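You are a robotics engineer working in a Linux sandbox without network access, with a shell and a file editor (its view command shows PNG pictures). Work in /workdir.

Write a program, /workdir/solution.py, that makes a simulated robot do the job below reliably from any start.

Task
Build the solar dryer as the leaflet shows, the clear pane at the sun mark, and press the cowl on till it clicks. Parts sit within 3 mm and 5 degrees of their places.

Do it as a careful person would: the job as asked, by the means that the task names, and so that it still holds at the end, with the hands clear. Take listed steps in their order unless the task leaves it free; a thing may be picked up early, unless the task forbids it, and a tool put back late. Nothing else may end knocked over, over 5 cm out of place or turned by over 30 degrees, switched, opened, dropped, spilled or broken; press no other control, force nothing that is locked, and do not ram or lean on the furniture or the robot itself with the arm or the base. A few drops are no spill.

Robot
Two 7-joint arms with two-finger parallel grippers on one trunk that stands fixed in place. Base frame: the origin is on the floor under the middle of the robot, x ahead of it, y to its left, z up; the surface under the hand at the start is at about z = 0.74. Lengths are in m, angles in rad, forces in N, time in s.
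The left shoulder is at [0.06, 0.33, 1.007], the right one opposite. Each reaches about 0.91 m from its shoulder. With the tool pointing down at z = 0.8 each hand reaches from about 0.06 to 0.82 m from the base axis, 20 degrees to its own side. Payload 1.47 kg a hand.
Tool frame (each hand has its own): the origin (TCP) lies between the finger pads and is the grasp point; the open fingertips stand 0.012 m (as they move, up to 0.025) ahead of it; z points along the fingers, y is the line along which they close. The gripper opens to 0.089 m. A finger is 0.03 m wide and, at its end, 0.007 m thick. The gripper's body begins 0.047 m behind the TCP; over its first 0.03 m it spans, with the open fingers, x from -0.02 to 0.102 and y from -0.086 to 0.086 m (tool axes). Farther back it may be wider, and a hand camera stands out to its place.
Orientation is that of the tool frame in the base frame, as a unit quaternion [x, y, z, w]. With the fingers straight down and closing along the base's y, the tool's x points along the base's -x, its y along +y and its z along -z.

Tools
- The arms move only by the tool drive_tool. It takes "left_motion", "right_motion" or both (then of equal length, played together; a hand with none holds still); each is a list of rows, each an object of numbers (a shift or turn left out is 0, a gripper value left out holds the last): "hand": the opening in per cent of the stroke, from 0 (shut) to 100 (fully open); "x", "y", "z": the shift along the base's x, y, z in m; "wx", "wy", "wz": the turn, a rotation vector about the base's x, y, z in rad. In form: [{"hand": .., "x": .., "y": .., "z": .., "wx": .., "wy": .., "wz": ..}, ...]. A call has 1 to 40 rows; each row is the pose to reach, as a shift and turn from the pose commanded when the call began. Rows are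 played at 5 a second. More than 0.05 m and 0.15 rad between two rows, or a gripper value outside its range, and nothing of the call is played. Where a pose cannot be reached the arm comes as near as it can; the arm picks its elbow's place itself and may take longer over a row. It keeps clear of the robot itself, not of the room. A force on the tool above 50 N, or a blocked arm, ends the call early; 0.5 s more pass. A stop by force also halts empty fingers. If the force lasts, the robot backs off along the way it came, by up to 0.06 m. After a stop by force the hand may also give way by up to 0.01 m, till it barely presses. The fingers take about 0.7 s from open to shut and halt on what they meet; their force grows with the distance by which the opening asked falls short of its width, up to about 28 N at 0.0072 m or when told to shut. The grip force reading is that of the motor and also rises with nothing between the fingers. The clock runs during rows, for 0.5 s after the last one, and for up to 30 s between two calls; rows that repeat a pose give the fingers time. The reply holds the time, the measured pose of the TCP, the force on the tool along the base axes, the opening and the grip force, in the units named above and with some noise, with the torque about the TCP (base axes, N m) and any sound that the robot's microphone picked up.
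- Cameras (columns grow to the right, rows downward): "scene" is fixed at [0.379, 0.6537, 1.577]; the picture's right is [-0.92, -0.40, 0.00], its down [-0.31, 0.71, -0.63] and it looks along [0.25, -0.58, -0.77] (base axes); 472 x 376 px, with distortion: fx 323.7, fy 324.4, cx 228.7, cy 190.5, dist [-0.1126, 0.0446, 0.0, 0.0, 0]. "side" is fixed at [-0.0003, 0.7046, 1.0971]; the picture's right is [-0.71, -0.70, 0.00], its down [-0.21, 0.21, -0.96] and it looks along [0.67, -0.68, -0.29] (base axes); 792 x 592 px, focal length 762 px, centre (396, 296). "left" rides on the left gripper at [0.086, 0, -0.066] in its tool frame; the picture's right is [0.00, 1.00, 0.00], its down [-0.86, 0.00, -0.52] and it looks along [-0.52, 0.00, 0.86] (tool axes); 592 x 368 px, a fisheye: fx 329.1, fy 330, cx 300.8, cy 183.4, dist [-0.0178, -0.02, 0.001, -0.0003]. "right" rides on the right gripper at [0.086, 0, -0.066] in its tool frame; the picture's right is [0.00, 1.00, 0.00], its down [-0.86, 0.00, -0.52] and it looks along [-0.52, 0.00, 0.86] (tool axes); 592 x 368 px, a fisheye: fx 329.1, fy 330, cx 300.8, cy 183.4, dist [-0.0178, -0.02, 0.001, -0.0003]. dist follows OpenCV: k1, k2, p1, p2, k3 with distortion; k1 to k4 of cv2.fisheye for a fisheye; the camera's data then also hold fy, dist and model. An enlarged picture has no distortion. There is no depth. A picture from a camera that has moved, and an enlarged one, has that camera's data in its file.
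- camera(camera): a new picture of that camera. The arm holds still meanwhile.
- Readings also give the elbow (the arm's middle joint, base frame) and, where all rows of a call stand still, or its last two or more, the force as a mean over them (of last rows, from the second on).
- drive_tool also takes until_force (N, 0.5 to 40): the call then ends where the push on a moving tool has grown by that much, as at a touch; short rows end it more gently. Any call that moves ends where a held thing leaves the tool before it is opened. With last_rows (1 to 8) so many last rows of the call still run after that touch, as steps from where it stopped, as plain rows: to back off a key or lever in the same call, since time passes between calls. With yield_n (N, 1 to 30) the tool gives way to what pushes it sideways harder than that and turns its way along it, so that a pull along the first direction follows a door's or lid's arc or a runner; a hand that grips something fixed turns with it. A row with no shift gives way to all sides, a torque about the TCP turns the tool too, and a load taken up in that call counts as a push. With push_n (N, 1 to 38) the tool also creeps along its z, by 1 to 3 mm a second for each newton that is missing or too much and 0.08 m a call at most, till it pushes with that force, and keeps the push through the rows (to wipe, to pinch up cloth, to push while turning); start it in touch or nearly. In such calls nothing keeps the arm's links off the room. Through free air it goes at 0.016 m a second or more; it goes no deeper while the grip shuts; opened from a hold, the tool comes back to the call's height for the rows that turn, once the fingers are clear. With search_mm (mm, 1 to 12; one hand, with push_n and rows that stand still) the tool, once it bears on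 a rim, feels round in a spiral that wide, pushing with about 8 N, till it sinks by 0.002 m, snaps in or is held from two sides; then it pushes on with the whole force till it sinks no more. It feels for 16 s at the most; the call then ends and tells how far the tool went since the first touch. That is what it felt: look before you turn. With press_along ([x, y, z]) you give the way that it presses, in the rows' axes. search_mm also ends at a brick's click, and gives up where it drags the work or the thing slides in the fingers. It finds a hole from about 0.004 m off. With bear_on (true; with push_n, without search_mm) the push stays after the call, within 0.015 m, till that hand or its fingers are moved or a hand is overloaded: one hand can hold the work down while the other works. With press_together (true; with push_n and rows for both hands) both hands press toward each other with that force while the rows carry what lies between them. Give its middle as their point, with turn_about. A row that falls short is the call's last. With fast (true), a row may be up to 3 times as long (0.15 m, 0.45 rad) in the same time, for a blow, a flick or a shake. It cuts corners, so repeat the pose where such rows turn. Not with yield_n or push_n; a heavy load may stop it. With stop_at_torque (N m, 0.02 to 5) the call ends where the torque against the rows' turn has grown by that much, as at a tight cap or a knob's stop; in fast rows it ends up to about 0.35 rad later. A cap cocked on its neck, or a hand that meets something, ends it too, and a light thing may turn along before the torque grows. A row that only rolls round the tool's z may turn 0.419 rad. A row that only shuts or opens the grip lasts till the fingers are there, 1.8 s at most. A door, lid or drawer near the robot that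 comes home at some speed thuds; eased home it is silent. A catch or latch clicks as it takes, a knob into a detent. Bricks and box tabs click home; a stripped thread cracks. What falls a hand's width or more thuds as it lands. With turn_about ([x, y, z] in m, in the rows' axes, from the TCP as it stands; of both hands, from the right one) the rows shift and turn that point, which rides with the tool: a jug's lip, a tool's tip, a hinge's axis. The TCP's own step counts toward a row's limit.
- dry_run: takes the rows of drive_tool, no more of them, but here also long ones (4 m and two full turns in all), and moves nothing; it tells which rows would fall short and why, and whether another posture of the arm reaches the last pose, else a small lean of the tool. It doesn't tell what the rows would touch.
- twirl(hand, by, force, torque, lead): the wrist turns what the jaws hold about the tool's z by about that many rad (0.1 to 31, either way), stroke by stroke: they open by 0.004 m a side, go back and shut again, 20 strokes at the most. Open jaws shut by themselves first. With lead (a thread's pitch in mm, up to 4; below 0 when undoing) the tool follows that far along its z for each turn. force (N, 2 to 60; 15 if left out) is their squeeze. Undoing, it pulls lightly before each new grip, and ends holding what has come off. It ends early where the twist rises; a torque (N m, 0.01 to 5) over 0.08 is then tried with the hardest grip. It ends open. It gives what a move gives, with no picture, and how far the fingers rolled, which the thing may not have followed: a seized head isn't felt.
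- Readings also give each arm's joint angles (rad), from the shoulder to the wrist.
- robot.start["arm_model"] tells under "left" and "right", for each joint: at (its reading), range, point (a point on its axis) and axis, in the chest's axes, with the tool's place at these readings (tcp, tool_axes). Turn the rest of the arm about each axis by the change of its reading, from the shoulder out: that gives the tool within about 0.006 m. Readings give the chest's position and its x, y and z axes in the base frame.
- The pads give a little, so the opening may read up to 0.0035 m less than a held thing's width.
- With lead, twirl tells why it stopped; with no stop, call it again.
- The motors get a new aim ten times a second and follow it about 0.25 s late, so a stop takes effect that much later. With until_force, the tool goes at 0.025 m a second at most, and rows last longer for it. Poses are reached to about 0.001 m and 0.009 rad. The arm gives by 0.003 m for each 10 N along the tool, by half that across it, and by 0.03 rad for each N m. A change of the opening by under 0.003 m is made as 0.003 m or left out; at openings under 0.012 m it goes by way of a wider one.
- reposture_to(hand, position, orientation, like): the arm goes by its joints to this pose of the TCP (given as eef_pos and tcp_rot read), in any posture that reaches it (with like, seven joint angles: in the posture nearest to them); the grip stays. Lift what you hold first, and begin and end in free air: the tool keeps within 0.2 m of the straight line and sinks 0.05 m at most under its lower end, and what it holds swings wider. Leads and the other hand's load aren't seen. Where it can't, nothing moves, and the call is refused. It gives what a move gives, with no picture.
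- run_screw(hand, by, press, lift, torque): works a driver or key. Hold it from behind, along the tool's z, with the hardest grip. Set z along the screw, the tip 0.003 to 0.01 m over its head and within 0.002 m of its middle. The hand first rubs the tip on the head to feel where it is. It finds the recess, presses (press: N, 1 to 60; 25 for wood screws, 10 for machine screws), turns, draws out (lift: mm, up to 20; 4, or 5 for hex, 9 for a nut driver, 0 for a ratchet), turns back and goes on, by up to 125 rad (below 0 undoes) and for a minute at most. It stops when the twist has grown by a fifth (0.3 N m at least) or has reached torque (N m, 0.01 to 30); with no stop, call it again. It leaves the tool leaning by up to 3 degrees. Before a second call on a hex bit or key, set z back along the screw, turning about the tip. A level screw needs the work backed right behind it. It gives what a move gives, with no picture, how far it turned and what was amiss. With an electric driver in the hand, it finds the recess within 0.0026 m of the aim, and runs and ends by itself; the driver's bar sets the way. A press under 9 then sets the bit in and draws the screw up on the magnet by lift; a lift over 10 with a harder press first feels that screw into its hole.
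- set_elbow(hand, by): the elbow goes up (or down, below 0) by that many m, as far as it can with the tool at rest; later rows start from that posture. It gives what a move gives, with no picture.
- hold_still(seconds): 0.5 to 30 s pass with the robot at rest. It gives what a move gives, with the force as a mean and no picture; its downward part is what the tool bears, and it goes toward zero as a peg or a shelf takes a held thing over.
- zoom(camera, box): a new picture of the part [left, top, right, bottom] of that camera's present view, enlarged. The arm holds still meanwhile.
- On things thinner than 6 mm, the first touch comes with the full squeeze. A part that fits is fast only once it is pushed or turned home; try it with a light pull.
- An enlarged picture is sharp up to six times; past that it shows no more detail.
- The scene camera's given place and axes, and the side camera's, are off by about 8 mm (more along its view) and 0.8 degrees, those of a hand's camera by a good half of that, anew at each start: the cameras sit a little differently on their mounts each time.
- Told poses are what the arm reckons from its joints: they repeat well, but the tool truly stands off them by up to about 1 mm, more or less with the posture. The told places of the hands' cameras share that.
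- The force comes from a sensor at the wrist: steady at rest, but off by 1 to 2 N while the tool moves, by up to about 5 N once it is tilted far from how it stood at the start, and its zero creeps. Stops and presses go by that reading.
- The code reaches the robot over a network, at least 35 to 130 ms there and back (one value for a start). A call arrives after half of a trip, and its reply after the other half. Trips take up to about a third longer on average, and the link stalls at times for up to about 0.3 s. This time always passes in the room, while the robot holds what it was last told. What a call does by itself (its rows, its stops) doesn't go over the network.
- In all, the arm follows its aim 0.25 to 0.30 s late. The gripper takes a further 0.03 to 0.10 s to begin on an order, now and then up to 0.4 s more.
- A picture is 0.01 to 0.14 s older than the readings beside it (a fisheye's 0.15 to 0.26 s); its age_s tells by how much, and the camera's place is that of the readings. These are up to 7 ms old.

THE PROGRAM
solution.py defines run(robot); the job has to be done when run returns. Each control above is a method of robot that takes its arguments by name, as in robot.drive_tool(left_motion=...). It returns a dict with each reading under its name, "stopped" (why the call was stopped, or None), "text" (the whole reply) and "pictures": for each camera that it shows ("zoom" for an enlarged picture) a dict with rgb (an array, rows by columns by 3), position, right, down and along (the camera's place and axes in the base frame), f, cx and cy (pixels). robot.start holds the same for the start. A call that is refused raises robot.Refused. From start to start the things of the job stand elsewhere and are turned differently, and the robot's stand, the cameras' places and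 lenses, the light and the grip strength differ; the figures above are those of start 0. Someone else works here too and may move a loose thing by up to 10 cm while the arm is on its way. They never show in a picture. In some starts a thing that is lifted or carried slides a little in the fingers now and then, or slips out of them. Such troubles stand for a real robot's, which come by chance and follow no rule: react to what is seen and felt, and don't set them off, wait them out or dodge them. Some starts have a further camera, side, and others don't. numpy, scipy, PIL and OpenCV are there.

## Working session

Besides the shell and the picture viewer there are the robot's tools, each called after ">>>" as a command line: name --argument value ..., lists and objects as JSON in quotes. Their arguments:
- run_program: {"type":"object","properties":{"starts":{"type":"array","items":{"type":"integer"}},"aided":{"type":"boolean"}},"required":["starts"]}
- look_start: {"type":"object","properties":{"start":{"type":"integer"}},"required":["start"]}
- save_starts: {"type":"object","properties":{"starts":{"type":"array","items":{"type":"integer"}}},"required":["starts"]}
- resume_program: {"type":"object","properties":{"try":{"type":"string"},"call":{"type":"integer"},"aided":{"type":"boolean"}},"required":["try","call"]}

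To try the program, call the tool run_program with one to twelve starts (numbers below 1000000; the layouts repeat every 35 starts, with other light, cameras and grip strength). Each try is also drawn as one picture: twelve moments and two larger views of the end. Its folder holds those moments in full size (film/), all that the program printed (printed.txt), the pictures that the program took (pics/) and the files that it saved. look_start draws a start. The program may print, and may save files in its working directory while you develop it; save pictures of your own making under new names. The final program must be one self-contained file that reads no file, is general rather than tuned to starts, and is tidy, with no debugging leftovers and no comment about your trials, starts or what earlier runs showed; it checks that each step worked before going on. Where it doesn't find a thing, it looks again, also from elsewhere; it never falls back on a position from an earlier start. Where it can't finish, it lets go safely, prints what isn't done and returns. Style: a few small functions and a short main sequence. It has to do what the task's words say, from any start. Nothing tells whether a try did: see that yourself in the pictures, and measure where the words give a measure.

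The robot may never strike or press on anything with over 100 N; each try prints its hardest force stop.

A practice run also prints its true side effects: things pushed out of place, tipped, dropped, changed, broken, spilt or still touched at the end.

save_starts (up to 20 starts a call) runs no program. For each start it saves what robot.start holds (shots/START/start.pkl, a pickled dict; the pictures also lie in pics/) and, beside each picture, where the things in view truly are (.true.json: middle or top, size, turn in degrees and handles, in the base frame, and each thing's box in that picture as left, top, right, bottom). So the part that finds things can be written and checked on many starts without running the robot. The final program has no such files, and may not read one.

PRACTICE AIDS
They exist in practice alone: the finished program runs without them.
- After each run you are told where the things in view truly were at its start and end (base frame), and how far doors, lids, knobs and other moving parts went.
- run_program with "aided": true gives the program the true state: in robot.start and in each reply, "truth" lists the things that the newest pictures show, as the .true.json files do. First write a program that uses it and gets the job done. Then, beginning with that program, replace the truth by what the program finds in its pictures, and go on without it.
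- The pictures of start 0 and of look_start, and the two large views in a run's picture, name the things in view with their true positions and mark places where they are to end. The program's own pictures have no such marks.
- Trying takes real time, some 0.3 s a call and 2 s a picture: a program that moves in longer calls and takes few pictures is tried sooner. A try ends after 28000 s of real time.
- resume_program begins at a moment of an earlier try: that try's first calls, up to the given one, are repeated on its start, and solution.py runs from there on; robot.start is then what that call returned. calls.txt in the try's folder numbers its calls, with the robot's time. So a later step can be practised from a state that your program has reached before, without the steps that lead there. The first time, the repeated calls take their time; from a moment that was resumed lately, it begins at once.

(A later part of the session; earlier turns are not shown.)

```bash
cd /workdir && cat src/8_steps.py
```

```text
# ---------------------------------------------------------------- taking and carrying

def find_again(bench, thing):
    """Searches the whole table for a thing that is not where it was."""
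    views, root, last = survey(bench), thing.root, thing.root.pose
    if root.shape in (BASE, RACK, STAND):
        if spot_nearby(bench, views, root) < 0.15:
            root.pose = last
            raise Trouble(f"the {root.shape.name} was not found")
        if thing is root or distance(last, root.pose) > 0.005 or angle(last, root.pose) > 3:
            return
    thing.attach(None)
    if not find_loose(bench, views, thing):
        raise Trouble(f"the {thing.shape.name} was not found")
    if thing.origin and distance(thing.origin.pose, thing.pose) < 0.008:
        thing.attach(thing.origin.carrier)


def doubt(thing, what):
    """The trouble to raise when a part may not lie as was thought. A loose one is then searched for anew."""
    if not thing.carrier and thing.shape is not BASE:
        thing.forget()
    return Trouble(f"the {thing.shape.name} {what}")


def approach(bench, things, seat):
    """Brings a hand over one of the things and looks at it. Returns the plan, with no seat if that is too far."""
    plan = choose(bench, things, seat) or choose(bench, things, None)
    for _ in range(6):
        if plan is None:
            raise doubt(things[0], "is out of reach")
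        arm, thing, pick = plan.arm, plan.thing, plan.thing.pose @ plan.grip.pose
        park(bench, bench.other(arm))
        fly(bench, arm, lifted(arm, backed(pick, 0.06), max(0.98, pick[2, 3] + 0.13)))
        there = sight(bench, arm, thing)
        if not there:
            find_again(bench, thing)
        plan = choose(bench, [thing], seat) or choose(bench, things, seat) or choose(bench, [thing], None)
        if there and plan and plan.arm is arm and plan.thing is thing:
            if distance(pick, thing.pose @ plan.grip.pose) < 0.03 and angle(pick, thing.pose @ plan.grip.pose) < 20:
                return plan
    raise doubt(things[0], "could not be made out")


def holds(arm, grip):
    return abs(arm.width - grip.width + 0.0007) < min(0.003, grip.width / 2)


def check_held(thing):
    """The opening tells whether the thing is still there, and whether it has tipped between the pads."""
    before, thing.width = thing.width, thing.carrier.width
    if not holds(thing.carrier, thing.grip):
        raise Trouble(f"the {thing.shape.name} slipped out")
    if thing.width > before + 0.0003:
        raise Trouble(f"the {thing.shape.name} hangs askew")


def note_held(plan):
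    thing = plan.thing
    thing.carrier, thing.local, thing.grip, thing.width = plan.arm, inv(plan.grip.pose), plan.grip, plan.arm.width


def open_and_rise(arm, width):
    arm.move(width=width, rest=2)
    arm.move(backed(arm.aim, 0.04), step=0.01)
    arm.move(lifted(arm, arm.aim, arm.aim[2, 3] + 0.07))


def let_go(thing, carrier=None):
    arm = thing.carrier
    thing.attach(carrier)
    open_and_rise(arm, thing.grip.width + 0.012)


def close_on(bench, plan):
    """Comes down on the thing, with a last look from close by, and grips it. Returns the load on the empty hand."""
    arm, thing, grip = plan.arm, plan.thing, plan.grip
    seen = thing.pose @ grip.pose
    arm.move(lifted(arm, backed(seen, 0.06), arm.aim[2, 3]), width=grip.opening)
    arm.move(backed(seen, 0.06), step=0.03, rest=2)
    unloaded, there = arm.load, inspect(bench, arm, thing, 0.2)
    pick = thing.pose @ grip.pose
    if not there or angle(seen, pick) > 15:
        thing.pose = seen @ inv(grip.pose) if not there else thing.pose
        raise Trouble(f"the {thing.shape.name} has moved")
    if arm.move(pick, step=0.005, force=7) or distance(arm.pose, pick) < 0.002:
        if thing.shape is BASE:
            arm.move(raised(arm.aim, -0.007), step=0.001, force=4)
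            arm.move(raised(arm.aim, fingertip(grip.width) - fingertip(grip.opening) + 0.0005))
        arm.move(width=0, rest=4)
    if not holds(arm, grip):
        open_and_rise(arm, grip.opening)
        raise doubt(thing, "was not gripped")
    if thing.stands or thing.carrier and not thing.origin:
        thing.origin = Seat("place", thing.shape, thing.carrier, thing.local, 16 if thing.carrier else 0)
    note_held(plan)
    return unloaded


def draw_out(arm, thing, unloaded):
    """Lifts the held part out of its slot. It is set upright first, or the holder would jam on it and come along."""
    waist = thing.pose @ flat(z=0.008)
    for lean in (0, 2, -2, 0):
        upright = flat(*waist[:3, 3], yaw_of(waist)) @ pose(w=(np.radians(lean), 0, 0)) @ flat(z=-0.008)
        arm.move(upright @ inv(thing.local), step=0.003)
        arm.move(raised(arm.aim, 0.021), step=0.003, rest=3)
        if arm.load - unloaded < 2.4:
            return
        arm.move(raised(arm.aim, -0.021), step=0.003)
    let_go(thing, thing.origin.carrier)
    raise Trouble(f"the {thing.shape.name} is stuck")


def take(bench, plan):
    """Grips the thing and lifts it clear of the table, of its slot, or of a seat that it did not sit right in."""
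    arm, thing, seat, holder = plan.arm, plan.thing, plan.seat, plan.thing.carrier
    unloaded, pick = close_on(bench, plan), arm.aim
    if holder and holder.shape in (RACK, STAND):
        draw_out(arm, thing, unloaded)
    elif seat and seat.carrier and distance(thing.pose, seat.pose) < (0.09 if thing.shape is SIEVE else 0.01):
        for offset in seat.way[::-1]:
            arm.move(shifted(pick, seat.pose[:3, :3] @ offset), step=0.005)
    else:
        arm.move(backed(pick, 0.02), step=0.005)
    check_held(thing)


def hand_over(bench, thing, seat):
    """Passes the held thing to the other hand, unless a look at it shows that it lies otherwise than was thought."""
    plan = choose_meeting(bench, thing, seat)
    giver, taker, grip = thing.carrier, plan.arm, plan.grip
    park(bench, taker)
    giver.move(lifted(giver, giver.aim, apply(plan.place, thing.shape.middle)[2]), step=0.03)
    check_held(thing)
    if not (giver.swing(plan.place @ inv(thing.local)) and taker.swing(plan.place @ grip.pose @ flat(z=-0.09))):
        raise Trouble("the hands did not meet")
    check_held(thing)
    if fit_any_way([bench.look(arm, thing.corners) for arm in bench.arms], thing, bench.things, [thing.pose]) < 0.25:
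        raise Trouble(f"the {thing.shape.name} was not seen in the hand")
    if angle(plan.place, thing.pose) > 15:
        return
    pick = thing.pose @ grip.pose
    taker.move(pick @ flat(z=-0.05), width=grip.opening, rest=2)
    if taker.move(pick, step=0.005, force=7):
        taker.move(width=0, rest=4)
    taken, leaving = holds(taker, grip), (taker, grip.opening)
    if taken:
        leaving = giver, thing.grip.opening
        note_held(plan)
    leaving[0].move(width=leaving[1], rest=3)
    leaving[0].move(leaving[0].aim @ flat(z=-0.09), step=0.015)
    park(bench, leaving[0])
    check_held(thing)
    thing.carrier.swing(tool(thing.carrier.pose[:3, 3] + UP * 0.05, 0, 15))


def carry(bench, thing, goal):
    """Takes the held thing to the pose `goal`, and comes down on it by feel."""
    arm, goal = thing.carrier, goal @ inv(thing.local)
    way = carrying_way(bench, arm, thing, goal)
    for T in [*way[:-1:12], way[-1]]:
        there = arm.move(T, step=0.03)
        check_held(thing)
        if not (there or arm.swing(T)):
            raise Trouble(f"the {thing.shape.name} was not carried through")
    arm.lag = np.zeros(3)
    if arm.aim[2, 3] > goal[2, 3] + 0.06:
        arm.move(raised(goal, 0.05), step=0.025)
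        check_held(thing)
    if not arm.move(goal, step=0.005, force=6):
        check_held(thing)
        arm.move(raised(arm.aim, 0.015))


def set_down(bench, plan):
    """Puts the held thing on the table, or back into the slot that it came from."""
    arm, thing, seat = plan.arm, plan.thing, plan.seat
    carry(bench, thing, seat.stations(plan.turn)[0])
    if not seat.depth:
        arm.move(raised(arm.aim, -0.04), step=0.002, force=4)
    elif not lower_in(plan, seat.pose @ plan.turn, probes(12, 0.001)):
        raise Trouble(f"the {thing.shape.name} did not go into its slot")
    check_held(thing)
    let_go(thing, seat.carrier)
    thing.pose = seat.pose @ plan.turn


def move_to(bench, thing, seat):
    """Moves a thing to another place. Returns whether a hand could do that."""
    plan = choose(bench, [thing], seat) and approach(bench, [thing], seat)
    if not (plan and plan.seat):
        return False
    take(bench, plan)
    set_down(bench, plan)
    return True


def on_table(shape, T):
    return Seat("table", shape, None, T)


def free_places(bench, thing, near, turns=(0,), keep_off=()):
    """Places on the table with room for the thing and for a hand, the nearest first."""
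    grid = np.array(list(itertools.product(np.arange(0.3, 0.72, 0.025), np.arange(-0.66, 0.62, 0.025))))
    for xy in grid[np.argsort(np.linalg.norm(grid - near, axis=1))]:
        probes = [Thing(thing.shape, flat(*xy, TABLE, yaw_of(thing.pose) + turn)) for turn in turns]
        poses = [probe.pose for probe in probes if bench.table[bench.atlas.cells(probe.corners)].all()
                 and min([bench.gap(probe, [thing]), *[probe.gap(other) for other in keep_off]]) > 0.03]
        if poses:
            yield poses


def shift_aside(bench, thing, keep_off):
    places = itertools.islice(free_places(bench, thing, thing.pose[:2, 3], (0, 45, -45, 90), keep_off), 12)
    if not any(move_to(bench, thing, on_table(thing.shape, T)) for poses in places for T in poses):
        raise Trouble(f"there is no room for the {thing.shape.name}")


def bring_nearer(bench, thing, seat):
    """Sets a thing down where, and turned as, it can be taken to its seat in one go. Returns whether it did."""
    places = free_places(bench, thing, (0.55, 0.33 * np.sign(thing.pose[1, 3])), range(0, 360, 45))
    for poses in itertools.islice(places, 0, 60 if thing.stands and thing.shape is not THERMOMETER else 0, 3):
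        for T in sorted(poses, key=lambda T: angle(T, seat.pose)):
            if choose(bench, [Thing(thing.shape, T)], seat, [thing]) and move_to(bench, thing, on_table(thing.shape, T)):
                return True
    return False


def fetch(bench, things, seat):
    """Gets one of the things into a hand, gripped so that it can go to the seat. Returns the plan for that."""
    plan = approach(bench, things, seat)
    thing = plan.thing
    if not plan.seat and bring_nearer(bench, thing, seat):
        plan = approach(bench, [thing], seat)
    seat.part = thing
    take(bench, plan)
    for _ in range(6):
        if plan and plan.seat:
            return plan
        hand_over(bench, thing, seat)
        plan = choose(bench, [thing], seat)
    raise Trouble(f"the {thing.shape.name} could not be gripped the right way")


# ---------------------------------------------------------------- the base

SITE = Shape("site", [box(110, 90, (0, 190)), box(70, (-195, -90), (45, 190))])
ROOM = {SIEVE: (0.015, 0.7), STONE: (0.02, 0.6), ROOF: (0.015, 2), PIPE: (0.045, 1), COWL: (0.04, 1),
        THERMOMETER: (0.04, 3)}


def track(start, end):
    """The room that the base needs to be slid from start to end and turned there."""
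    there = shifted(start, end[:3, 3] - start[:3, 3])
    legs = [(start, there), [between(there, end, part) for part in np.linspace(0, 1, 9)]]
    return Thing(Shape("track", [np.vstack([apply(inv(end) @ T, BASE.corners) for T in leg]) / MM for leg in legs]), end)


def clearing_cost(things):
    return sum(ROOM.get(thing.shape, (0, np.inf))[1] for thing in things)


def choose_site(bench):
    """Where the base can stand with its sun mark to the robot and within both arms' reach.

    Returns that place, the track to it, and the things that are in the way."""
    base, options = bench.base, []
    play = {thing: min(0.01, base.gap(thing) - 0.002) for thing in bench.things if thing is not base}
    poses = [flat(x, y, TABLE, yaw) for x in np.arange(0.4, 0.611, 0.015) for y in np.arange(-0.18, 0.121, 0.015)
             for yaw in (-90, -100, -80)]
    for T in [base.pose, *poses]:
        cost = ((T[0, 3] - 0.5) / 0.09) ** 2 + ((T[1, 3] + 0.01) / 0.12) ** 2 + (wrapped(yaw_of(T) + 90) / 22) ** 2
        options.append((cost - 0.7 * (T is base.pose), Thing(SITE, T)))
    best, least = None, np.inf
    for cost, site in sorted(options, key=lambda each: each[0]):
        if cost >= least:
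            break
        near = [thing for thing in play if site.gap(thing) < ROOM.get(thing.shape, [0.025])[0]]
        if cost + clearing_cost(near) < least and bench.gap(site, bench.things) > 0.01:
            way = track(base.pose, site.pose)
            near += [thing for thing in play if thing not in near and way.gap(thing) < play[thing]]
            on_top = bench.table[bench.atlas.cells(apply(site.pose, BASE.corners))].all()
            if cost + clearing_cost(near) < least and on_top and bench.gap(way, bench.things) > 0:
                best, least = (site, way, near), cost + clearing_cost(near)
    if best is None:
        raise Trouble("there is no room for the base")
    return best


def slide_base(bench, site):
    """Slides the base over the table to the site and turns it there, holding it by the stone's frame."""
    base, plan = bench.base, approach(bench, [bench.base], on_table(BASE, site))
    if not plan.seat:
        raise Trouble("the base is out of reach")
    close_on(bench, plan)
    arm, start = plan.arm, base.pose
    for T in (start, shifted(start, site[:3, 3] - start[:3, 3]), site):
        if not (arm.move(raised(T @ inv(base.local), 0.002), step=0.01, force=15) and holds(arm, plan.grip)):
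            break
    arm.move(raised(arm.aim, -0.006), step=0.001, force=4)
    let_go(base)
    base.pose = level(base.pose)
    if not sight(bench, arm, base):
        find_again(bench, base)


def set_up_base(bench):
    """Turns the base's sun mark to the robot, so that the sieves can be slid in."""
    for _ in range(8):
        site, way, in_the_way = choose_site(bench)
        if in_the_way:
            shift_aside(bench, in_the_way[0], [site, way])
        elif distance(site.pose, bench.base.pose) > 0.008 or angle(site.pose, bench.base.pose) > 4:
            slide_base(bench, site.pose)
        else:
            return
    raise Trouble("the base could not be set up")


# ---------------------------------------------------------------- fitting parts

def leaflet(bench):
    """The seats of all parts, in the leaflet's order."""
    base, roof = bench.base, bench.all(ROOF)[0]

    def at(x, y, z, yaw=0):
        return flat(x * MM, y * MM, z * MM, yaw)

    posts = [Seat("post", POST, base, at(x, y, 8, 90 * k), 14) for k, (x, y) in enumerate(CORNERS)]
    front_left, front_right, back_right, back_left = posts
    slide = [np.array([0, -0.148, 0.005]), UP * 0.005]
    pipe = Seat("pipe", PIPE, roof, at(0, 0, 6), 20)
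    return [Seat("stone", STONE, base, at(0, 0, 22.3), 4), back_right, back_left, front_right, front_left,
            Seat("right runner wall", WALL, base, at(85, 0, 22, 90), 140, [front_right, back_right]),
            Seat("left runner wall", WALL, base, at(-85, 0, 22, -90), 140, [front_left, back_left]),
            Seat("black panel", PANEL, base, at(0, 65, 22), 140, [back_left, back_right]),
            Seat("lower sieve", SIEVE, base, at(0, 0, 22 + RUNNERS[0]), 0, posts, slide),
            Seat("upper sieve", SIEVE, base, at(0, 0, 22 + RUNNERS[1]), 0, posts, slide),
            Seat("clear pane", PANE, base, at(0, -65, 22), 140, [front_left, front_right]),
            Seat("roof", ROOF, base, at(0, 0, 162), 12, posts), pipe,
            Seat("cowl", COWL, roof, at(0, 0, 66.5), 9.5, [pipe]),
            Seat("thermometer", THERMOMETER, roof, at(*DIAL_HOLE, -21.5), 27.5)]


def guided(seat):
    """The seat's pose, moved and turned as the tops of its guides stand."""
    if not seat.guides:
        return seat.pose
    top = UP * (0.154 if seat.guides[0].shape is POST else PIPE.height)
    due, real = (np.array([apply(each.pose, top)[:2] @ [1, 1j] for each in things])
                 for things in (seat.guides, [guide.part for guide in seat.guides]))
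    shift = real.mean() - due.mean()
    turn = np.angle(np.vdot(due - due.mean(), real - real.mean()) + 1e-12, deg=True)
    return shifted(seat.pose @ flat(yaw=turn), (shift.real, shift.imag, 0))


def look_at_dryer(bench, arm, thing):
    """Pictures from both hands, brought into line on the dryer, which is placed as this arm sees it."""
    base, points = bench.base, np.vstack([bench.base.corners, thing.corners])
    views = [bench.look(each, points) for each in (arm, bench.other(arm))]
    base.pose = level(base.pose)
    if fit(views, base, bench.things, (4, 4, 0, 0, 0, 2), riders=True) < 0.3:
        return None
    for view in views:
        before = base.pose
        if fit([view], base, bench.things, (2, 2, 2, 0.4, 0.4, 0.4), riders=True) < 0.45:
            base.pose = before
        elif view.arm is not arm:
            view.told, base.pose = before @ inv(base.pose) @ view.told, before
    return views


def measure(bench, plan):
    """Measures the seat, and how the part lies in the hand."""
    arm, thing, seat = plan.arm, plan.thing, plan.seat
    arm.settle()
    check_held(thing)
    views = look_at_dryer(bench, arm, thing)
    if views is None:
        raise Trouble("the dryer is not where it was")
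    for part in [guide.part for guide in seat.guides] + [seat.carrier] * (seat.carrier is not bench.base):
        fit(views, part, bench.things, (1, 1, 0.3, 0.4, 0.4, 0.6))
    slid = [raised(thing.pose, -by) for by in (0, 0.008, 0.016, 0.024)]
    if likeliest(thing, slid, lambda: fit(views, thing, bench.things, (6, 1, 6, 1, 5, 1), about=arm.pose)) < 0.3:
        raise Trouble(f"the {thing.shape.name} was not seen in the hand")


def probes(count, pitch):
    """Small sideways shifts, winding outward."""
    return np.array([pitch * np.sqrt(k) * np.array([np.cos(2.4 * k), np.sin(2.4 * k), 0]) for k in range(count)])


def lower_in(plan, goal, shifts):
    """Feels the held part into the mouth of its seat and down to the bottom. Returns whether it got there."""
    arm, thing, depth = plan.arm, plan.thing, plan.seat.depth
    foot = thing.local[:3, 3]

    def at(height, shift):
        return shifted(goal, shift + UP * height) @ inv(thing.local)

    def height():
        return thing.pose[2, 3] - goal[2, 3]

    for shift in shifts:
        arm.steer(at(depth + 0.003, shift), foot, step=0.004, force=6)
        arm.follow(at(depth - 0.005, shift), step=0.001, force=4)
        if height() < depth - 0.003:
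            break
        arm.move(raised(arm.aim, 0.004))
    else:
        return False
    if height() > 0.006:
        arm.follow(at(0.004, shift), step=0.005, force=9)
    arm.follow(at(-0.004, shift), step=0.001, force=6)
    return height() < (0.004 if thing.shape is COWL else 0.002)


def slide_in(plan, goal, shifts):
    """Slides the held sieve in over its runners and sets it down. Returns whether it got there."""
    arm, thing = plan.arm, plan.thing
    outside, inside = plan.seat.way

    def at(offset):
        return goal @ inv(plan.turn) @ flat(*offset) @ plan.turn @ inv(thing.local)

    for shift in shifts * [1, 0, 0]:
        arm.steer(at(outside + shift), thing.local[:3, 3], step=0.004, force=6)
        if (arm.follow(at(outside + shift + [0, 0.03, 0]), step=0.002, force=4)
                and arm.follow(at(inside + shift), step=0.005, force=5)):
            arm.follow(at(shift - UP * 0.004), step=0.001, force=3)
            return abs(thing.pose[2, 3] - goal[2, 3]) < 0.004
        arm.follow(at(outside + shift), step=0.015)
    return False


def press_cowl(arm, cowl):
    """Presses on both flanks of the cowl's tip with the fingertips, ever harder, till it clicks."""
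    top, opening = apply(cowl.pose, UP * COWL.height), 0.014
    T = min((tool(top + UP * fingertip(opening), heading, 0) for heading in range(0, 360, 15)),
            key=lambda T: arm.strain(T) + angle(T, arm.pose) / 300)
    arm.move(raised(T, max(0.03, arm.aim[2, 3] - T[2, 3])), width=opening, rest=3)
    arm.steer(raised(T, 0.008), np.zeros(3), step=0.015)
    touched = not arm.follow(raised(T, -0.008), step=0.001, force=3)
    clicked = touched and any(arm.push(force) for force in (12, 20, 28, 38))
    arm.move(raised(arm.aim, 0.012), width=2 * opening, rest=2)
    arm.move(lifted(arm, arm.aim, arm.aim[2, 3] + 0.07), step=0.015)
    return clicked


def is_seated(bench, plan):
    """Whether both cameras show the part in its place."""
    thing, seat = plan.thing, plan.seat
    views = look_at_dryer(bench, plan.arm, thing)
    if views is None or fit(views, thing, bench.things, (3, 3, 3, 1.5, 1.5, 2)) < 0.3:
        return False
    turn_right_way(views, thing, bench.things)
    crooked = min(angle(seat.pose @ turn, thing.pose) for turn in seat.turns())
    off = (thing.pose - seat.pose)[:3, 3] * ([0.6, 0.6, 1] if seat.depth else 1)
    return np.linalg.norm(off) < 0.0025 and (crooked if thing.shape.ways else lean_of(thing.pose)) < 4


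def put_in(bench, plan):
    arm, thing, seat = plan.arm, plan.thing, plan.seat
    carry(bench, thing, seat.stations(plan.turn)[0])
    for T in lookouts(bench, plan)[:3]:
        with contextlib.suppress(Trouble):
            fly(bench, bench.other(arm), T)
            break
    for count in (1, 3, 7, 7):
        measure(bench, plan)
        if (slide_in if thing.shape is SIEVE else lower_in)(plan, guided(seat) @ plan.turn, probes(count, 0.0007)):
            return let_go(thing, seat.carrier)
        arm.move(seat.stations(plan.turn)[0] @ inv(thing.local), step=0.01)
    raise Trouble(f"the {seat.name} did not go in")


def candidates(bench, seat, seats):
    """The parts that may go to this seat. Of the last two of a kind, the other one has to reach the other seat."""
    free = [thing for thing in bench.all(seat.shape) if thing not in [each.part for each in seats]]
    later = [each for each in seats if each.shape is seat.shape and each is not seat and not each.part]
    if len(later) == 1:
        return [thing for thing, other in (free, free[::-1]) if choose(bench, [other], later[0])] or free
    return free


def mount(bench, seat, seats):
    """Fetches the part for a seat, puts it in and checks it."""
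    plan = fetch(bench, [seat.part] if seat.part else candidates(bench, seat, seats), seat)
    put_in(bench, plan)
    if seat.shape is COWL:
        seat.done = press_cowl(plan.arm, plan.thing)
    else:
        seat.done = is_seated(bench, plan)
    park(bench, bench.other(plan.arm))
    if not seat.done:
        raise Trouble(f"the {seat.name} does not sit right")


# ---------------------------------------------------------------- the job

def put_away(bench, thing):
    """Sets a held thing down where it came from or on a free place. Returns whether it did."""
    places = itertools.islice(free_places(bench, thing, thing.middle[:2]), 8)
    for seat in [thing.origin] * bool(thing.origin) + [on_table(thing.shape, T) for T, in places]:
        with contextlib.suppress(Trouble):
            plan = holds(thing.carrier, thing.grip) and choose(bench, [thing], seat)
            if plan:
                set_down(bench, plan)
                return True
    return False


def free_hands(bench):
    """Puts away what a hand holds, and takes both hands out of the way."""
    for thing in [thing for thing in bench.things if thing.carrier in bench.arms]:
        arm = thing.carrier
        with contextlib.suppress(Trouble):
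            park(bench, bench.other(arm))
        arm.settle()
        if not put_away(bench, thing):
            arm.move(raised(arm.aim, -0.5 * holds(arm, thing.grip)), step=0.005, force=5)
            let_go(thing)
            thing.forget()
    for arm in bench.arms:
        with contextlib.suppress(Trouble):
            park(bench, arm)


def look_for_base(bench):
    base = bench.base
    arm = bench.nearest_arm(base)
    over = flat(*base.pose[:3, 3], arm.heading_to(base.pose[:3, 3])) @ tool((-0.16, 0, 0.36), 0, 38)
    fly(bench, arm, over)
    if not sight(bench, arm, base):
        find_again(bench, base)


def insist(bench, step, *arguments):
    """Does a step; if that goes wrong, frees the hands, looks again and starts the step anew."""
    for tries_left in range(5, -1, -1):
        try:
            for thing in bench.things:
                if thing.lost:
                    find_again(bench, thing)
            return step(bench, *arguments)
        except Trouble as trouble:
            if not tries_left:
                raise
            print(f"Trying again: {trouble}.")
            free_hands(bench)
            with contextlib.suppress(Trouble):
                look_for_base(bench)


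def run(robot):
    bench, seats = Bench(robot), []
    try:
        get_bearings(bench)
        seats = leaflet(bench)
        insist(bench, set_up_base)
        for seat in seats:
            insist(bench, mount, seat, seats)
        print("The solar dryer is built.")
    except Trouble as trouble:
        print(f"Stopped: {trouble}. Not done: {', '.join(seat.name for seat in seats if not seat.done) or 'all'}.")
    free_hands(bench)
```

```bash
cd /workdir && cat dev/debug.py dev/off.py dev/t11.py dev/t10.py dev/build.sh dev/ed.py; cat dev/src_ctx5/6_fallen.py; ls; ls runs 2>/dev/null | tail -30
```

```text
# ================================================================ development only
import pickle as _pk, re as _re, traceback as _tb
np.set_printoptions(precision=2, suppress=True, linewidth=200)
_S = SimpleNamespace(n=0, t=0.0, truth=None, bench=None, hook=None, rec=None)
def show(T): return ' '.join(f'{v:.1f}' for v in np.r_[T[:3, 3] * 1000, np.degrees(Rotation.from_matrix(T[:3, :3]).as_euler('xyz'))])
_LOG = []
import builtins as _bi
def log(*a): _LOG.append(' '.join(str(x) for x in (f'[{_S.n} {_S.t:.0f}s]', *a)))
def print(*a): log('!!', *a); _bi.print(f'[{_S.n}]', *a, flush=True)
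class Recorder:
    def __init__(s, robot):
        s.robot, s.start, s.Refused = robot, robot.start, robot.Refused
        s.items = []; s.dump(('start', {}, robot.start))
    def dump(s, item):
        name, kw, r = item
        if isinstance(r, dict) and name != 'start' and r.get('pictures'):
            r = dict(r, pictures={k: {a: b for a, b in p.items() if a != 'rgb'} for k, p in r['pictures'].items()})
        s.items.append((name, kw, r))
    def __getattr__(s, name):
        def call(**kw):
            _S.n += 1
            try: r = getattr(s.robot, name)(**kw)
            except s.Refused as e:
                s.dump((name, kw, str(e))); log('REFUSED', name, str(e)[:150]); raise
            s.dump((name, kw, r)); _S.t = r.get('t', _S.t); _S.truth = r.get('truth')
            if r.get('stopped'): 'changed by as much' in r['stopped'] or log('  stopped:', str(r['stopped'])[:150])
            for l in r['text'].split('\n'):
                if not _re.match(r'(t|left_|right_|chest|left joints|right joints|stopped in row)', l) and name not in ('camera', 'zoom'): log('  TEXT', l[:170])
            for k in r:
                if 'sound' in k and r[k]: log('  SOUND', r[k])
            return r
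        return call
def _wrap(name, before=None, after=None):
    f = globals()[name]
    def g(*a, **k):
        c = before(*a, **k) if before else None
        r = f(*a, **k)
        if after: after(r, c, *a, **k)
        return r
    globals()[name] = g
def _fit_after(r, c, views, thing, scene, spread, about=None, riders=False):
    A = c if about is None else about
    _S.fits[-1].update(score=r, result=thing.pose)
    if spread != ROUGHLY and len(views) < 6 and _S.n > 42 and not _S.quiet: log(f'    fit#{len(_S.fits) - 1}', thing.shape.name, '+' * riders, ''.join(v.arm.side[0] for v in views), f'{r:.2f} d=', show(inv(A) @ thing.pose @ inv(c) @ A))
_S.fits = []; _S.quiet = False; _S.pics = 0
_pic = Arm.picture
def _picture(self, *a, **k):
    v = _pic(self, *a, **k); _S.pics += 1; v.n = _S.pics; return v
Arm.picture = _picture
def _fit_before(views, thing, scene, spread, about=None, riders=False):
    ts = list(scene) + [thing] * (thing not in scene)
    _S.fits.append(dict(n=_S.n, views=[dict(n=v.n, side=v.arm.side, eye=v.eye, lens={k: x for k, x in v.lens.items() if k != 'rgb'}, hands=[(h.pose, h.shape.points[:, 1].max(), getattr(h, 'w', 0.089)) for h in v.hands]) for v in views],
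        scene=[(t.shape.name, t.pose, ts.index(t.carrier) if t.carrier in ts else None) for t in ts], thing=ts.index(thing), spread=spread, about=about, riders=riders))
    return thing.pose.copy()
_hand = Arm.hand
def _hand2(self, T=None, width=None):
    h = _hand(self, T, width); h.w = round(float(np.clip(self.width if width is None else width, 0, STROKE)), 3); return h
Arm.hand = _hand2
_wrap('fit', _fit_before, _fit_after)
_wrap('spot', lambda b, at, t, *a, **k: t.pose.copy(), lambda r, c, b, at, t, *a, **k: log('  spot', t.shape.name, f'{r:.2f}', show(t.pose), f'moved {distance(c, t.pose) * 1000:.0f}'))
def _lk(r, c, thing, poses, score):
    _S.quiet = False
    if len(_S.fits) > c[0]: log(f'    fit#{c[0]}.. best', thing.shape.name, f'{r:.2f} d=', show(inv(c[1]) @ thing.pose))
def _lk0(thing, poses, score): _S.quiet = True; return len(_S.fits), thing.pose.copy()
_wrap('likeliest', _lk0, _lk)
_wrap('calibrate', None, lambda r, c, b, arm: log('calibrate', arm.side, r, show(arm.eye_error), '| base', show(b.base.pose)))
def _plan(r, c, b, things, seat, *a):
    if not r: return log('  plan', seat and seat.name, None)
    p = r.thing.pose @ r.grip.pose; q = seat.stations(r.turn)[-1] @ r.grip.pose if seat else p
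    log('  plan', seat and seat.name, r.arm.side, f'cost {r.cost:.2f} pick', (p[:3, 3] * 1000).round(), f'hd {yaw_of(p):.0f} tilt {180 - lean_of(p):.0f} put', (q[:3, 3] * 1000).round(), f'hd {yaw_of(q):.0f}')
_wrap('choose', None, _plan)
_wrap('choose_site', None, lambda r, c, b: log('site', show(r[0].pose), [t.shape.name for t in r[2]]))
_wrap('mount', lambda b, seat, *a: log('MOUNT', seat.name))
_wrap('close_on', None, lambda r, c, b, p: log('  took, width', p.arm.width))
_wrap('draw_out', None, lambda r, c, arm, t, u: log(f'  drawn load {arm.load - u:.2f}'))
_wrap('lookouts', None, lambda r, c, *a: log('  lookout', len(r), r and show(r[0])))
def _in(r, c, p, goal, *a): log('  IN', p.seat.name, r, 'rel goal', show(inv(goal) @ p.thing.pose), 'F', p.arm.reading('contact_force'), 'calls', _S.n - c)
_wrap('lower_in', lambda *a: _S.n, _in); _wrap('slide_in', lambda *a: _S.n, _in)
_wrap('is_seated', None, lambda r, c, b, p: log('  SEATED', p.seat.name, r, show(inv(p.seat.pose @ p.turn) @ p.thing.pose)))
_wrap('press_cowl', None, lambda r, c, b, p: log('  PRESS', r))
_wrap('carrying_way', None, lambda r, c, b, arm, t, goal: log(f'  way z {r[0][2, 3]:.3f} {r[-1][2, 3]:.3f} n {len(r)}'))
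def _truth(t):
    c = [x for x in _S.truth or [] if t.shape.name.split()[-1] in x['name']]
    m = t.corners.mean(0)
    return min(([(np.array(x['centre']) * 1000).round(), 'tilt', x['tilt'], 'yaw', x['yaw']] for x in c), key=lambda x: np.linalg.norm(x[0] - m * 1000), default='?')
_wrap('examine', lambda b, v, t: (len(_S.fits), t.middle), lambda r, c, b, v, t: log(f'  examine#{c[0]}', t.shape.name, f'{r:.2f} from', (c[1] * 1000).round(), 'to', (t.middle * 1000).round(), f'lean {lean_of(t.pose):.0f}'))
_wrap('find_loose', None, lambda r, c, b, v, t: log('  FOUND', t.shape.name, r, (t.corners.mean(0) * 1000).round(), f'lean {lean_of(t.pose):.0f} yaw {yaw_of(t.pose):.0f} truth', *_truth(t)))
_wrap('choose_meeting', None, lambda r, c, b, t, s: log('  meet', r.arm.side, 'seat', bool(r.seat), f'cost {r.cost:.2f}', show(r.place), 'grip', show(r.grip.pose)))
_wrap('hand_over', None, lambda r, c, b, t, s: log('  HANDED to', t.carrier.side, t.carrier.width))
_S.ground = None
def _stock(r, c, b, v): _S.ground = (b.table, b.heights)
_wrap('take_stock', None, _stock)
_run = run
def run(robot):
    rec = Recorder(robot)
    try: _run(rec)
    except Exception: print('EXC', _tb.format_exc()[-400:])
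    with open('rec.pkl', 'wb') as f: _pk.dump(dict(calls=rec.items, fits=_S.fits, ground=_S.ground), f)
    log('END')
    with open('log.txt', 'w') as f: f.write('\n'.join(_LOG) + '\n')
import pickle,glob,sys,types
src=''.join(open(f).read()+'\n' for f in sorted(glob.glob('/workdir/src/[1-9]_*.py')))
exec(compile(src,'sol','exec'),globals())
np.set_printoptions(precision=2,suppress=True,linewidth=200)
class FakeRobot:
    def __init__(s,start): s.start=start
def loadrun(f):
    d=pickle.load(open(f,'rb')); r=FakeRobot(d['start'])
    d['arms']={h:Arm(r,h) for h in('left','right')}
    d['S']=[View(p,d['arms'][h]) for h,p in d['survey']]
    d['C']=[View(p,d['arms'][h]) for h,p in d['cal']]
    return d
RUNS=sorted(glob.glob('/workdir/runs/*/data.pkl'))
def tile(ims,cols,out='/workdir/dev/m.png'):
    ims=[np.clip(i,0,255).astype(np.uint8) for i in ims]; ims=[np.dstack([i]*3) if i.ndim==2 else i[...,::-1] for i in ims]
    H=max(i.shape[0] for i in ims);W=max(i.shape[1] for i in ims)
    ims=[np.pad(i,((0,H-i.shape[0]),(0,W-i.shape[1]),(0,0))) for i in ims]
    while len(ims)%cols: ims.append(ims[0]*0)
    cv2.imwrite(out,np.vstack([np.hstack(ims[i:i+cols]) for i in range(0,len(ims),cols)]))
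def overlay(view, things, scene=(), scale=1):
    im=np.clip(view.image*(110/view.image.mean())**.7,0,255).astype(np.uint8)
    if scale!=1: im=cv2.resize(im,None,fx=scale,fy=scale,interpolation=cv2.INTER_CUBIC)
    eye=view.eye[:3,3]
    for t in things:
        P=apply(t.pose,t.shape.edges_from(apply(inv(t.pose),eye))[:,:3]); seen=np.ones(len(P),bool)
        for o in {*scene,t,*view.hands}: seen&=~o.hides(P,eye,-0.0003 if o is t else 0.001)
        for u in (view.project(P[seen])+.5)*scale-.5:
            if abs(u).max()<5000: cv2.circle(im,tuple(int(x) for x in np.round(u*16)),12,(0,255,255),-1,cv2.LINE_AA,4)
    return im
def truths(d,name): return [t for t in d['truth'] if name in t['name']]
def tpose(t): return flat(*t['centre'][:2],t['foot_top_z'][0],t['yaw'])
def calib(arm, views, base):
    marks, start = BASE.corners, base.pose
    seen=[]
    for v in views:
        base.pose=start
        s1=fit([v],base,[base],(20,20,12,.5,.5,4))
        s2=fit([v],base,[base],(3,3,3,2,2,1))
        seen.append((v,v.project(base.corners),s2))
    def res(x):
        T=start@flat(x[6],x[7],0,x[8])
        return np.concatenate([(v.project(apply(T,marks),v.told@pose(x[:3],x[3:6]))-uv).ravel() for v,uv,s in seen]+[x[:6]/0.01])
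    r=least_squares(res,np.zeros(9),loss='soft_l1',x_scale='jac'); x=r.x
    arm.eye_error=pose(x[:3],x[3:6]); base.pose=start@flat(x[6],x[7],0,x[8])
def show(T): return np.r_[T[:3,3]*1000,np.degrees(Rotation.from_matrix(T[:3,:3]).as_euler('xyz'))].round(2)
def parfit(views, make, params, T0, others=(), reaches=(14,10,6,4,3,3), free=(3,3,3,1,1,1)):
    """make(**params)->Shape ; per-view pose + shared params"""
    names=list(params); x=np.r_[[params[k] for k in names],np.zeros(6*len(views))].astype(float); K=len(names)
    x0=x[:K].copy(); sig=np.tile(np.r_[np.array(free[:3])*MM,np.radians(free[3:])],len(views))
    T0=T0 if isinstance(T0,list) else [T0]*len(views)
    def Tv(x,i): y=x[K+6*i:K+6*i+6]; return T0[i]@pose(y[:3],y[3:])
    cache={}
    def sh(x):
        k=tuple(x[:K])
        if k not in cache: cache[k]=make(**dict(zip(names,x[:K])))
        return cache[k]
    def pts(x,i):
        T=Tv(x,i); e=sh(x).edges_from(apply(inv(T0[i]),views[i].eye[:3,3])); return apply(T,e[:,:3]),e[:,3:]@T[:3,:3].T
    for reach in reaches:
        M=[]
        for i,v in enumerate(views):
            P,D=pts(x,i); t=Thing(sh(x),Tv(x,i)); eye=v.eye[:3,3]; uv=v.project(P)
            seen=v.inside(uv)&~t.hides(P,eye,-.0003)
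            for o in [*others,*v.hands]: seen&=~o.hides(P,eye,.001)
            al=v.project(P+1e-5*D)-uv; al/=np.linalg.norm(al,axis=1,keepdims=True); ac=al[:,::-1]*[-1,1]
            steps=np.arange(-2*reach-2,2*reach+3)[None,:,None]/2
            strip=np.mean([v.sample((uv+k*al)[:,None]+steps*ac[:,None]) for k in range(-3,4)],0)
            c=np.linalg.norm(strip[:,4:]-strip[:,:-4],axis=2); off=(np.arange(1,c.shape[1]-1)-c.shape[1]//2)/2
            pk=np.where((c[:,1:-1]>=c[:,:-2])&(c[:,1:-1]>c[:,2:]),np.minimum(c[:,1:-1],40),0)
            b=np.argmax(pk/(1+(off/(reach/2))**2),1); r=np.arange(len(b))
            a_,b_,c_=c[r,b],c[r,b+1],c[r,b+2]; o=off[b]+np.clip((a_-c_)/(a_-2*b_+c_-1e-9),-1,1)/4
            M.append((uv+ac*o[:,None],ac,seen&(pk[r,b]>7)))
        def f(x): return np.concatenate([((v.project(pts(x,i)[0])-q)*n).sum(1)[ok] for i,(v,(q,n,ok)) in enumerate(zip(views,M))]+[x[K:]/sig,(x[:K]-x0)/8])
        r=least_squares(f,x,loss='cauchy',f_scale=max(.4,reach/6),x_scale='jac',max_nfev=15,diff_step=None); x=r.x
    print({k:round(float(v),2) for k,v in zip(names,x)},'med',np.median(abs(r.fun)).round(2),'inl',(abs(r.fun)<1).mean().round(2))
    for i in range(len(views)): print('   ',show(inv(T0[i])@Tv(x,i)))
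    return [overlay(v,[Thing(sh(x),Tv(x,i))],others) for i,v in enumerate(views)]
def fixed_line(a,b,pitch=5):
    a,b=np.array(a,float),np.array(b,float); L=np.linalg.norm(b-a); n=10
    return np.hstack([a+(b-a)*((np.arange(n)[:,None]+.75)/(n+.5)),np.tile((b-a)/L,(n,1))])
import json
def loadpic(png,arm):
    j=json.load(open(png[:-4]+'.json')); j['rgb']=cv2.imread(png)[...,::-1].copy(); return View(j,arm)
def shot(s):
    st=pickle.load(open(f'/workdir/shots/{s}/start.pkl','rb')); r=FakeRobot(st); TT={}
    for c in ['scene','side','left','right']:
        try:
            for x in json.load(open(f'/workdir/shots/{s}/pics/000_{c}.true.json'))['things']: TT[x['name'],tuple(x['centre'])]=x
        except FileNotFoundError: pass
    return {'truth':list(TT.values()),'arms':{h:Arm(r,h) for h in('left','right')},'start':st}
import os
if os.path.exists('/workdir/dev/m.png'): os.remove('/workdir/dev/m.png')
def truth_scene(d):
    S=[]
    for shape,n in((BASE,'dryer base'),(STONE,'heat stone'),(SIEVE,'drying sieve'),(ROOF,'dryer roof'),(PIPE,'chimney pipe'),(COWL,'chimney cowl'),(THERMOMETER,'stem thermo')):
        S+=[Thing(shape,tpose(t)) for t in truths(d,n)]
    P=sorted(truths(d,'post'),key=lambda t:t['centre'][0]); c=np.mean([t['centre'] for t in P],0)
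    st=Thing(STAND,flat(c[0],c[1],TABLE,P[2]['yaw'])); S+=[st]+[Thing(s,l,st) for s,l in STAND_SLOTS]
    pn=truths(d,'clear')[0]; rk=Thing(RACK,flat(*pn['centre'][:2],TABLE,pn['yaw'])@flat(0,.026)); S+=[rk]+[Thing(s,l,rk) for s,l in RACK_SLOTS]
    return S
def vtcp(v): return v.told@inv(v.arm.mount)
SH={v.name:v for v in list(globals().values()) if isinstance(v,Shape)}
def rundir(r):
    return r if '/' in str(r) else sorted(glob.glob(f'/workdir/runs/*{r}'))[-1]
import functools as _ft
@_ft.cache
def rec(r): return pickle.load(open(rundir(r)+'/rec.pkl','rb'))
def picfiles(r): return sorted([f for f in glob.glob(rundir(r)+'/pics/*.png') if '/000_' not in f],key=lambda f:int(f.split('/')[-1].split('_')[0]))
def getfit(r,k,after=False):
    f=rec(r)['fits'][k]; views=[]
    for v in f['views']:
        rgb=cv2.imread(picfiles(r)[v['n']-1])[...,::-1]
        V=View(dict(v['lens'],rgb=rgb),SimpleNamespace(eye_error=np.eye(4),side=v['side'])); V.told=v['eye']; V.n=v['n']
        V.hands=[Thing(hand_shape(w),T) for T,_,w in v['hands']]; views.append(V)
    ts=[Thing(SH[n],T.copy()) for n,T,c in f['scene']]
    for t,(n,T,c) in zip(ts,f['scene']):
        if c is not None: t.attach(ts[c])
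    th=ts[f['thing']]
    if after: th.pose=f['result']
    return SimpleNamespace(views=views,thing=th,scene=ts,spread=f['spread'],about=f['about'],riders=f['riders'],score=f['score'],result=f['result'],n=f['n'])
def fitpics(r,k,scale=1,after=True,all=False):
    f=getfit(r,k,after); T=f.scene if all else [t for t in f.scene if t is f.thing or f.riders and t.rides_on(f.thing)]
    return [overlay(v,T,f.scene,scale) for v in f.views]
def getbench(r,k):
    f=getfit(r,k); b=Bench(FakeRobot(rec(r)['calls'][0][2])); b.things=f.scene; b.atlas=Atlas([]); g=rec(r).get('ground')
    if g is None: g=Atlas(f.views).ground(f.scene)
    b.table,b.heights=g
    return b,f
def crop(view,thing,scene,half=70,scale=2,over=True):
    im=overlay(view,[thing] if over else [],scene,scale); c=view.project(thing.middle[None])[0]*scale
    return cv2.getRectSubPix(im,(2*half*scale,2*half*scale),tuple(float(x) for x in c))
def bestview(views,thing):
    return min(views,key=lambda v:np.linalg.norm(v.project(thing.middle[None])[0]-[296,150]))
# offline finder test: lists all (survey fit, close fit) pairs in runs and reruns both hunts
exec(open('/workdir/dev/off.py').read())
import re
ims=[]
for r in sys.argv[1:]:
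    r,_,only=r.partition(':'); F=rec(r)['fits']; seen=set()
    for k,f in enumerate(F):
        name=f['scene'][f['thing']][0]; ids=tuple(v['n'] for v in f['views'])
        if only and str(k) not in only.split(','): continue
        survey=tuple(f['spread'])==(8,)*6; close=f['spread'][3] in(9,6) and f['scene'][f['thing']][2] is None and len({v['side'] for v in f['views']})==1
        if (ids,name) in seen or not(survey or close): continue
        seen.add((ids,name)); b,g=getbench(r,k); t=g.thing; t0=time.time()
        if survey:
            tr=Traces(b,g.views,t); out=[]
            for T in [*tr.hunt(0.02+t.shape.radius/4),Atlas(g.views).search(t,b.things,1)[0][1]]:
                t.pose=T; e=fit(g.views,t,b.things,(8,)*6,pose(t.middle)); out.append(((e+.2)*tr.score(t.pose),e,tr.score(t.pose),(t.middle*1000).round()))
            print(r,k,name,'survey',*[f'{e:.2f}*{c:.2f} {m}' for s,e,c,m in sorted(out,key=lambda x:-x[0])[:3]],f'{time.time()-t0:.0f}s',flush=True)
        else:
            m=t.middle; s=examine(b,g.views,t)
            print(r,k,name,f'   close {s:.2f} e={agreement(g.views,[t],b.things):.2f}',(m*1000).round(),'->',(t.corners.mean(0)*1000).round(),f'lean {lean_of(t.pose):.0f} yaw {yaw_of(t.pose):.0f}',f'{time.time()-t0:.0f}s',flush=True)
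            ims.append(overlay(g.views[len(g.views)//2],[t],b.things,0.5))
if ims: tile(ims,5,'/workdir/dev/m%s.png'%os.environ.get('M',''))
exec(open('/workdir/dev/t5.py').read().split("if __name__")[0])
# offline: plan the recovery of parts lying in some way
def sim(s,shape,lean,yaw,xy,roll=0):
    b=mk(s); b.base.pose=flat(.52,-.03,TABLE,-90); seats=leaflet(b)
    b.things=[t for t in b.things if t.root is b.base or t.shape is shape or t.root.shape in(RACK,STAND) or t.shape is ROOF or b.base.gap(t)>0.02]
    for seat in seats:
        t=[t for t in b.all(seat.shape) if t not in [e.part for e in seats]]
        if seat.shape is shape: t=t[0]; break
        if t: t=t[0]; t.carrier=seat.carrier; t.local=seat.local; seat.part=t
    t.carrier=None; T=flat(*xy,0,yaw)@pose(w=(np.radians(lean),0,0))@flat(yaw=roll); T[2,3]=TABLE-apply(T,shape.points)[:,2].min(); t.pose=T
    t0=time.time(); p=choose(b,[t],seat) or choose(b,[t],None)
    out=[shape.name,lean,yaw]
    if not p: return print(*out,'no pick')
    out+=[f'pick {p.arm.side[0]} {p.cost:.2f} z={p.grip.pose[2,3]*1000:.0f} tilt {180-lean_of(t.pose@p.grip.pose):.0f}']
    for _ in range(4):
        t.carrier,t.local,t.grip=p.arm,inv(p.grip.pose),p.grip
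        if p.seat: out+=['OK']; break
        try: p=choose_meeting(b,t,seat)
        except Trouble as e: out+=[str(e)]; break
        G=p.place@p.grip.pose; H=p.place@inv(t.local)
        out+=[f'-> {p.arm.side[0]} {p.cost:.2f} q5/6/7 {np.degrees(t.carrier.posture(H)[4:]).round()} {np.degrees(p.arm.posture(G)[4:]).round()}']
    print(*out,f'{time.time()-t0:.0f}s',flush=True)
for a in [(THERMOMETER,180,0),(THERMOMETER,180,130),(THERMOMETER,59,0),(THERMOMETER,59,90),(THERMOMETER,59,-90),(POST,90,0),(POST,90,90),(POST,90,-90),(PIPE,90,0),(PIPE,90,-90),(COWL,157,0),(COWL,95,90),(COWL,95,-90),(WALL,90,0),(WALL,90,90),(PANEL,40,0)]:
    sim(4,a[0],a[1],a[2],(.5,-.36))
#!/bin/bash
cd /workdir; cat src/[1-9]_*.py > solution.py
if [ "$1" != final ]; then cat dev/debug.py >> solution.py; [ -n "$1" ] && cat "$1" >> solution.py; fi
python -c "import ast;ast.parse(open('/workdir/solution.py').read())" && python -m pyflakes solution.py 2>/dev/null; wc -l solution.py
def edit(f,*pairs):
    f='/workdir/src/'+f if '/' not in f else f
    s=open(f).read()
    for a,b in zip(pairs[::2],pairs[1::2]):
        assert s.count(a)==1,(f,s.count(a),a)
        s=s.replace(a,b)
    open(f,'w').write(s)
def between(f,a,b,new):
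    f='/workdir/src/'+f if '/' not in f else f
    s=open(f).read(); assert s.count(a)==1,(a,s.count(a)); i=s.index(a); j=s.index(b,i+1) if b else len(s)
    open(f,'w').write(s[:i]+new+s[j:])


# ---------------------------------------------------------------- finding a part that may lie in any way

VOXEL = 0.008
SPACE = np.stack(np.meshgrid(np.arange(0.26, 1.02, VOXEL), np.arange(-0.76, 0.68, VOXEL),
                             np.arange(TABLE, TABLE + 0.25, VOXEL), indexing="ij"), -1).astype(np.float32)


def unexplained(bench, view, others, tint):
    """How well each pixel fits the tint, and less so where something known shows it. Also which pixels count."""
    maps, expected = colour_maps(view), np.ones(view.image.shape[:2], np.float32)
    view.paint(expected, bench.atlas.grid[bench.table], 0)
    for other in sorted(others, key=lambda other: other.middle[2]):
        for solid in other.shape.opaque:
            view.paint(expected, apply(other.pose, solid.points), float(solid.tint == tint))
    tall = bench.heights > 0.07
    uv = view.project(np.linspace(0, 1, 40)[:, None, None] * bench.heights[tall, None] * UP + bench.atlas.grid[tall])
    expected[tuple(uv[view.inside(uv, 0)].astype(int).T[::-1])] = 1
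    return maps[tint] * (1 - 0.65 * cv2.dilate(expected, np.ones((5, 5)))), maps["seen"]


def traces(bench, views, others, tint):
    """How much each voxel over the table looks as if something new of this tint were there."""
    columns, logs, seen = SPACE.reshape(-1, *SPACE.shape[2:]), -1.0, 0.5
    for view in views:
        uv = view.project(columns)
        fits, counts = (view.sample(uv, image) for image in unexplained(bench, view, others, tint))
        logs, seen = logs + counts * np.log(fits + 0.1), seen + counts
    volume = np.exp(logs / seen) * bench.table[bench.atlas.cells(columns[:, 0])][:, None]
    for other in others:
        near = np.linalg.norm(columns[:, 0, :2] - other.pose[:2, 3], axis=1) < other.shape.radius
        points = apply(inv(other.pose), columns[near])
        inside = np.any([solid.heights(points).max(-1) < -0.003 for solid in other.shape.solids], axis=0)
        volume[near] = np.where(inside, -0.3, volume[near])
    return volume.reshape(SPACE.shape[:3])


def hunt(bench, views, thing, count=1500):
    """Lets many copies of the thing settle into the traces. Returns the best poses that lie apart, with scores."""
    random, shape = np.random.default_rng(0), thing.shape
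    others, bodies = [other for other in bench.things if other is not thing], []
    for tint in {solid.tint for solid in shape.opaque}:
        points = np.vstack([0.85 * solid.points + 0.15 * solid.points.mean(0)
                            for solid in shape.opaque if solid.tint == tint])
        bodies.append((traces(bench, views, others, tint), random.permutation(points)[:60] - shape.middle))

    def score(turns, middles):
        fits = []
        for volume, points in bodies:
            placed = np.einsum("nij,kj->ink", turns.as_matrix(), points) + (middles - SPACE[0, 0, 0]).T[..., None]
            fits.append(map_coordinates(volume, placed / VOXEL, order=1, mode="grid-constant", cval=-0.3).mean(1))
        return np.prod(np.maximum(fits, 0), axis=0) ** (1 / len(fits))

    volume, points = bodies[0]
    weights = np.maximum(volume.ravel(), 0) ** 6
    turns = Rotation.from_euler("xz", np.c_[90 * random.integers(4, size=count), 360 * random.random(count)], True)
    middles = (random.choice(SPACE.reshape(-1, 3), count, p=weights / weights.sum())
               - turns.apply(random.choice(points, count)))
    scores = score(turns, middles)
    for scale in np.geomspace(1, 0.1, 80):
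        new_turns = Rotation.from_rotvec(scale * random.normal(size=(count, 3)) * [0.2, 0.2, 0.4]) * turns
        new_middles = middles + scale * random.normal(size=(count, 3)) * [0.02, 0.02, 0.01]
        new_scores = score(new_turns, new_middles)
        better = new_scores - 3 * new_middles[:, 2] > scores - 3 * middles[:, 2]
        turns[better], middles[better], scores[better] = new_turns[better], new_middles[better], new_scores[better]
    found = []
    for _ in range(5):
        best = scores.argmax()
        found.append((scores[best], pose(middles[best], turns[best].as_rotvec()) @ pose(-shape.middle)))
        scores[np.linalg.norm(middles - middles[best], axis=1) < 0.025] = 0
    return found


def ways_to_lie(shape, T):
    """Poses that look much like T from afar."""
    middle, lean, yaw = apply(T, shape.middle), lean_of(T), np.degrees(np.arctan2(T[0, 2], -T[1, 2]))
    if shape in ROUND:
        ways = [(0, 0), (180, 0), (lean, yaw), *itertools.product((60, 90, 157), range(0, 360, 30))]
    else:
        ways = [(lean, yaw)] * (shape is POST)
    poses = [flat(*middle, yaw) @ pose(w=(np.radians(lean), 0, 0)) @ pose(-shape.middle) for lean, yaw in ways]
    return poses if shape in ROUND else [T, *poses]


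def fit_any_way(views, thing, scene, poses):
    """Fits the thing from each of the poses, and then turned over in the ways that look alike. Returns the score."""
    shape, reach = thing.shape, 20 if thing.shape is POST else 8

    def score(spread):
        fitted = fit(views, thing, scene, spread, thing.pose @ pose(shape.middle))
        sunk = max(0, TABLE - 0.003 - apply(thing.pose, shape.points)[:, 2].min())
        return fitted - 20 * sunk - lean_of(thing.pose) / (2000 if shape in (STONE, SIEVE, ROOF) else 8000)

    best = likeliest(thing, poses, lambda: score((8, 8, reach, 9, 9, 9)))
    if shape not in ROUND:
        flips = [thing.pose @ turned(shape.middle, (over, 0, 0)) @ flat(yaw=turn)
                 for over in (0, 180) for turn in range(0, 360, 360 // max(2, shape.alike))]
        best = likeliest(thing, flips, lambda: score((3, 3, reach, 3, 3, 3)))
    turn_right_way(views, thing, scene)
    return best


def find_loose(bench, views, thing):
    """Finds a part wherever and however it lies. Returns whether it was found."""
    found = []
    for colour_score, T in hunt(bench, views, thing) + Atlas(views).search(thing, bench.things, 1):
        thing.pose = T
        found.append((colour_score * fit(views, thing, bench.things, (8,) * 6, pose(thing.middle)), thing.pose))
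    poses = [T for _, T in sorted(found, key=lambda each: -each[0])]
    for _ in range(3):
        thing.pose = poses[0]
        near = [np.linalg.norm(apply(T, thing.shape.middle) - thing.middle) < thing.shape.radius / 2 for T in poses]
        arm, points = bench.nearest_arm(thing), thing.middle + box(1, 1, 0.2) * (0.6 * thing.shape.radius + 0.02)
        views = list(look_around(bench, arm, thing.middle, points, STATIONS[2:5]))
        starts = [way for T in itertools.compress(poses, near) for way in ways_to_lie(thing.shape, T)]
        if fit_any_way(views, thing, bench.things, starts) > 0.33:
            thing.pose = level(thing.pose) if thing.stands else thing.pose
            return True
        poses = list(itertools.compress(poses, np.logical_not(near)))
        if not poses:
            break
    thing.forget()
    return False
dev
pics
runs
shots
solution.py
src
start0
014_start1
014_start4
014_start8
015_start0
015_start1
016_start0
016_start10
016_start4
016_start5
017_start10
018_start12
018_start2
018_start3
018_start5
018_start6
018_start7
018_start8
018_start9
019_start11
019_start2
019_start3
019_start6
020_start0
020_start1
020_start11
020_start2
020_start5
020_start6
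020_start7
020_start8
```

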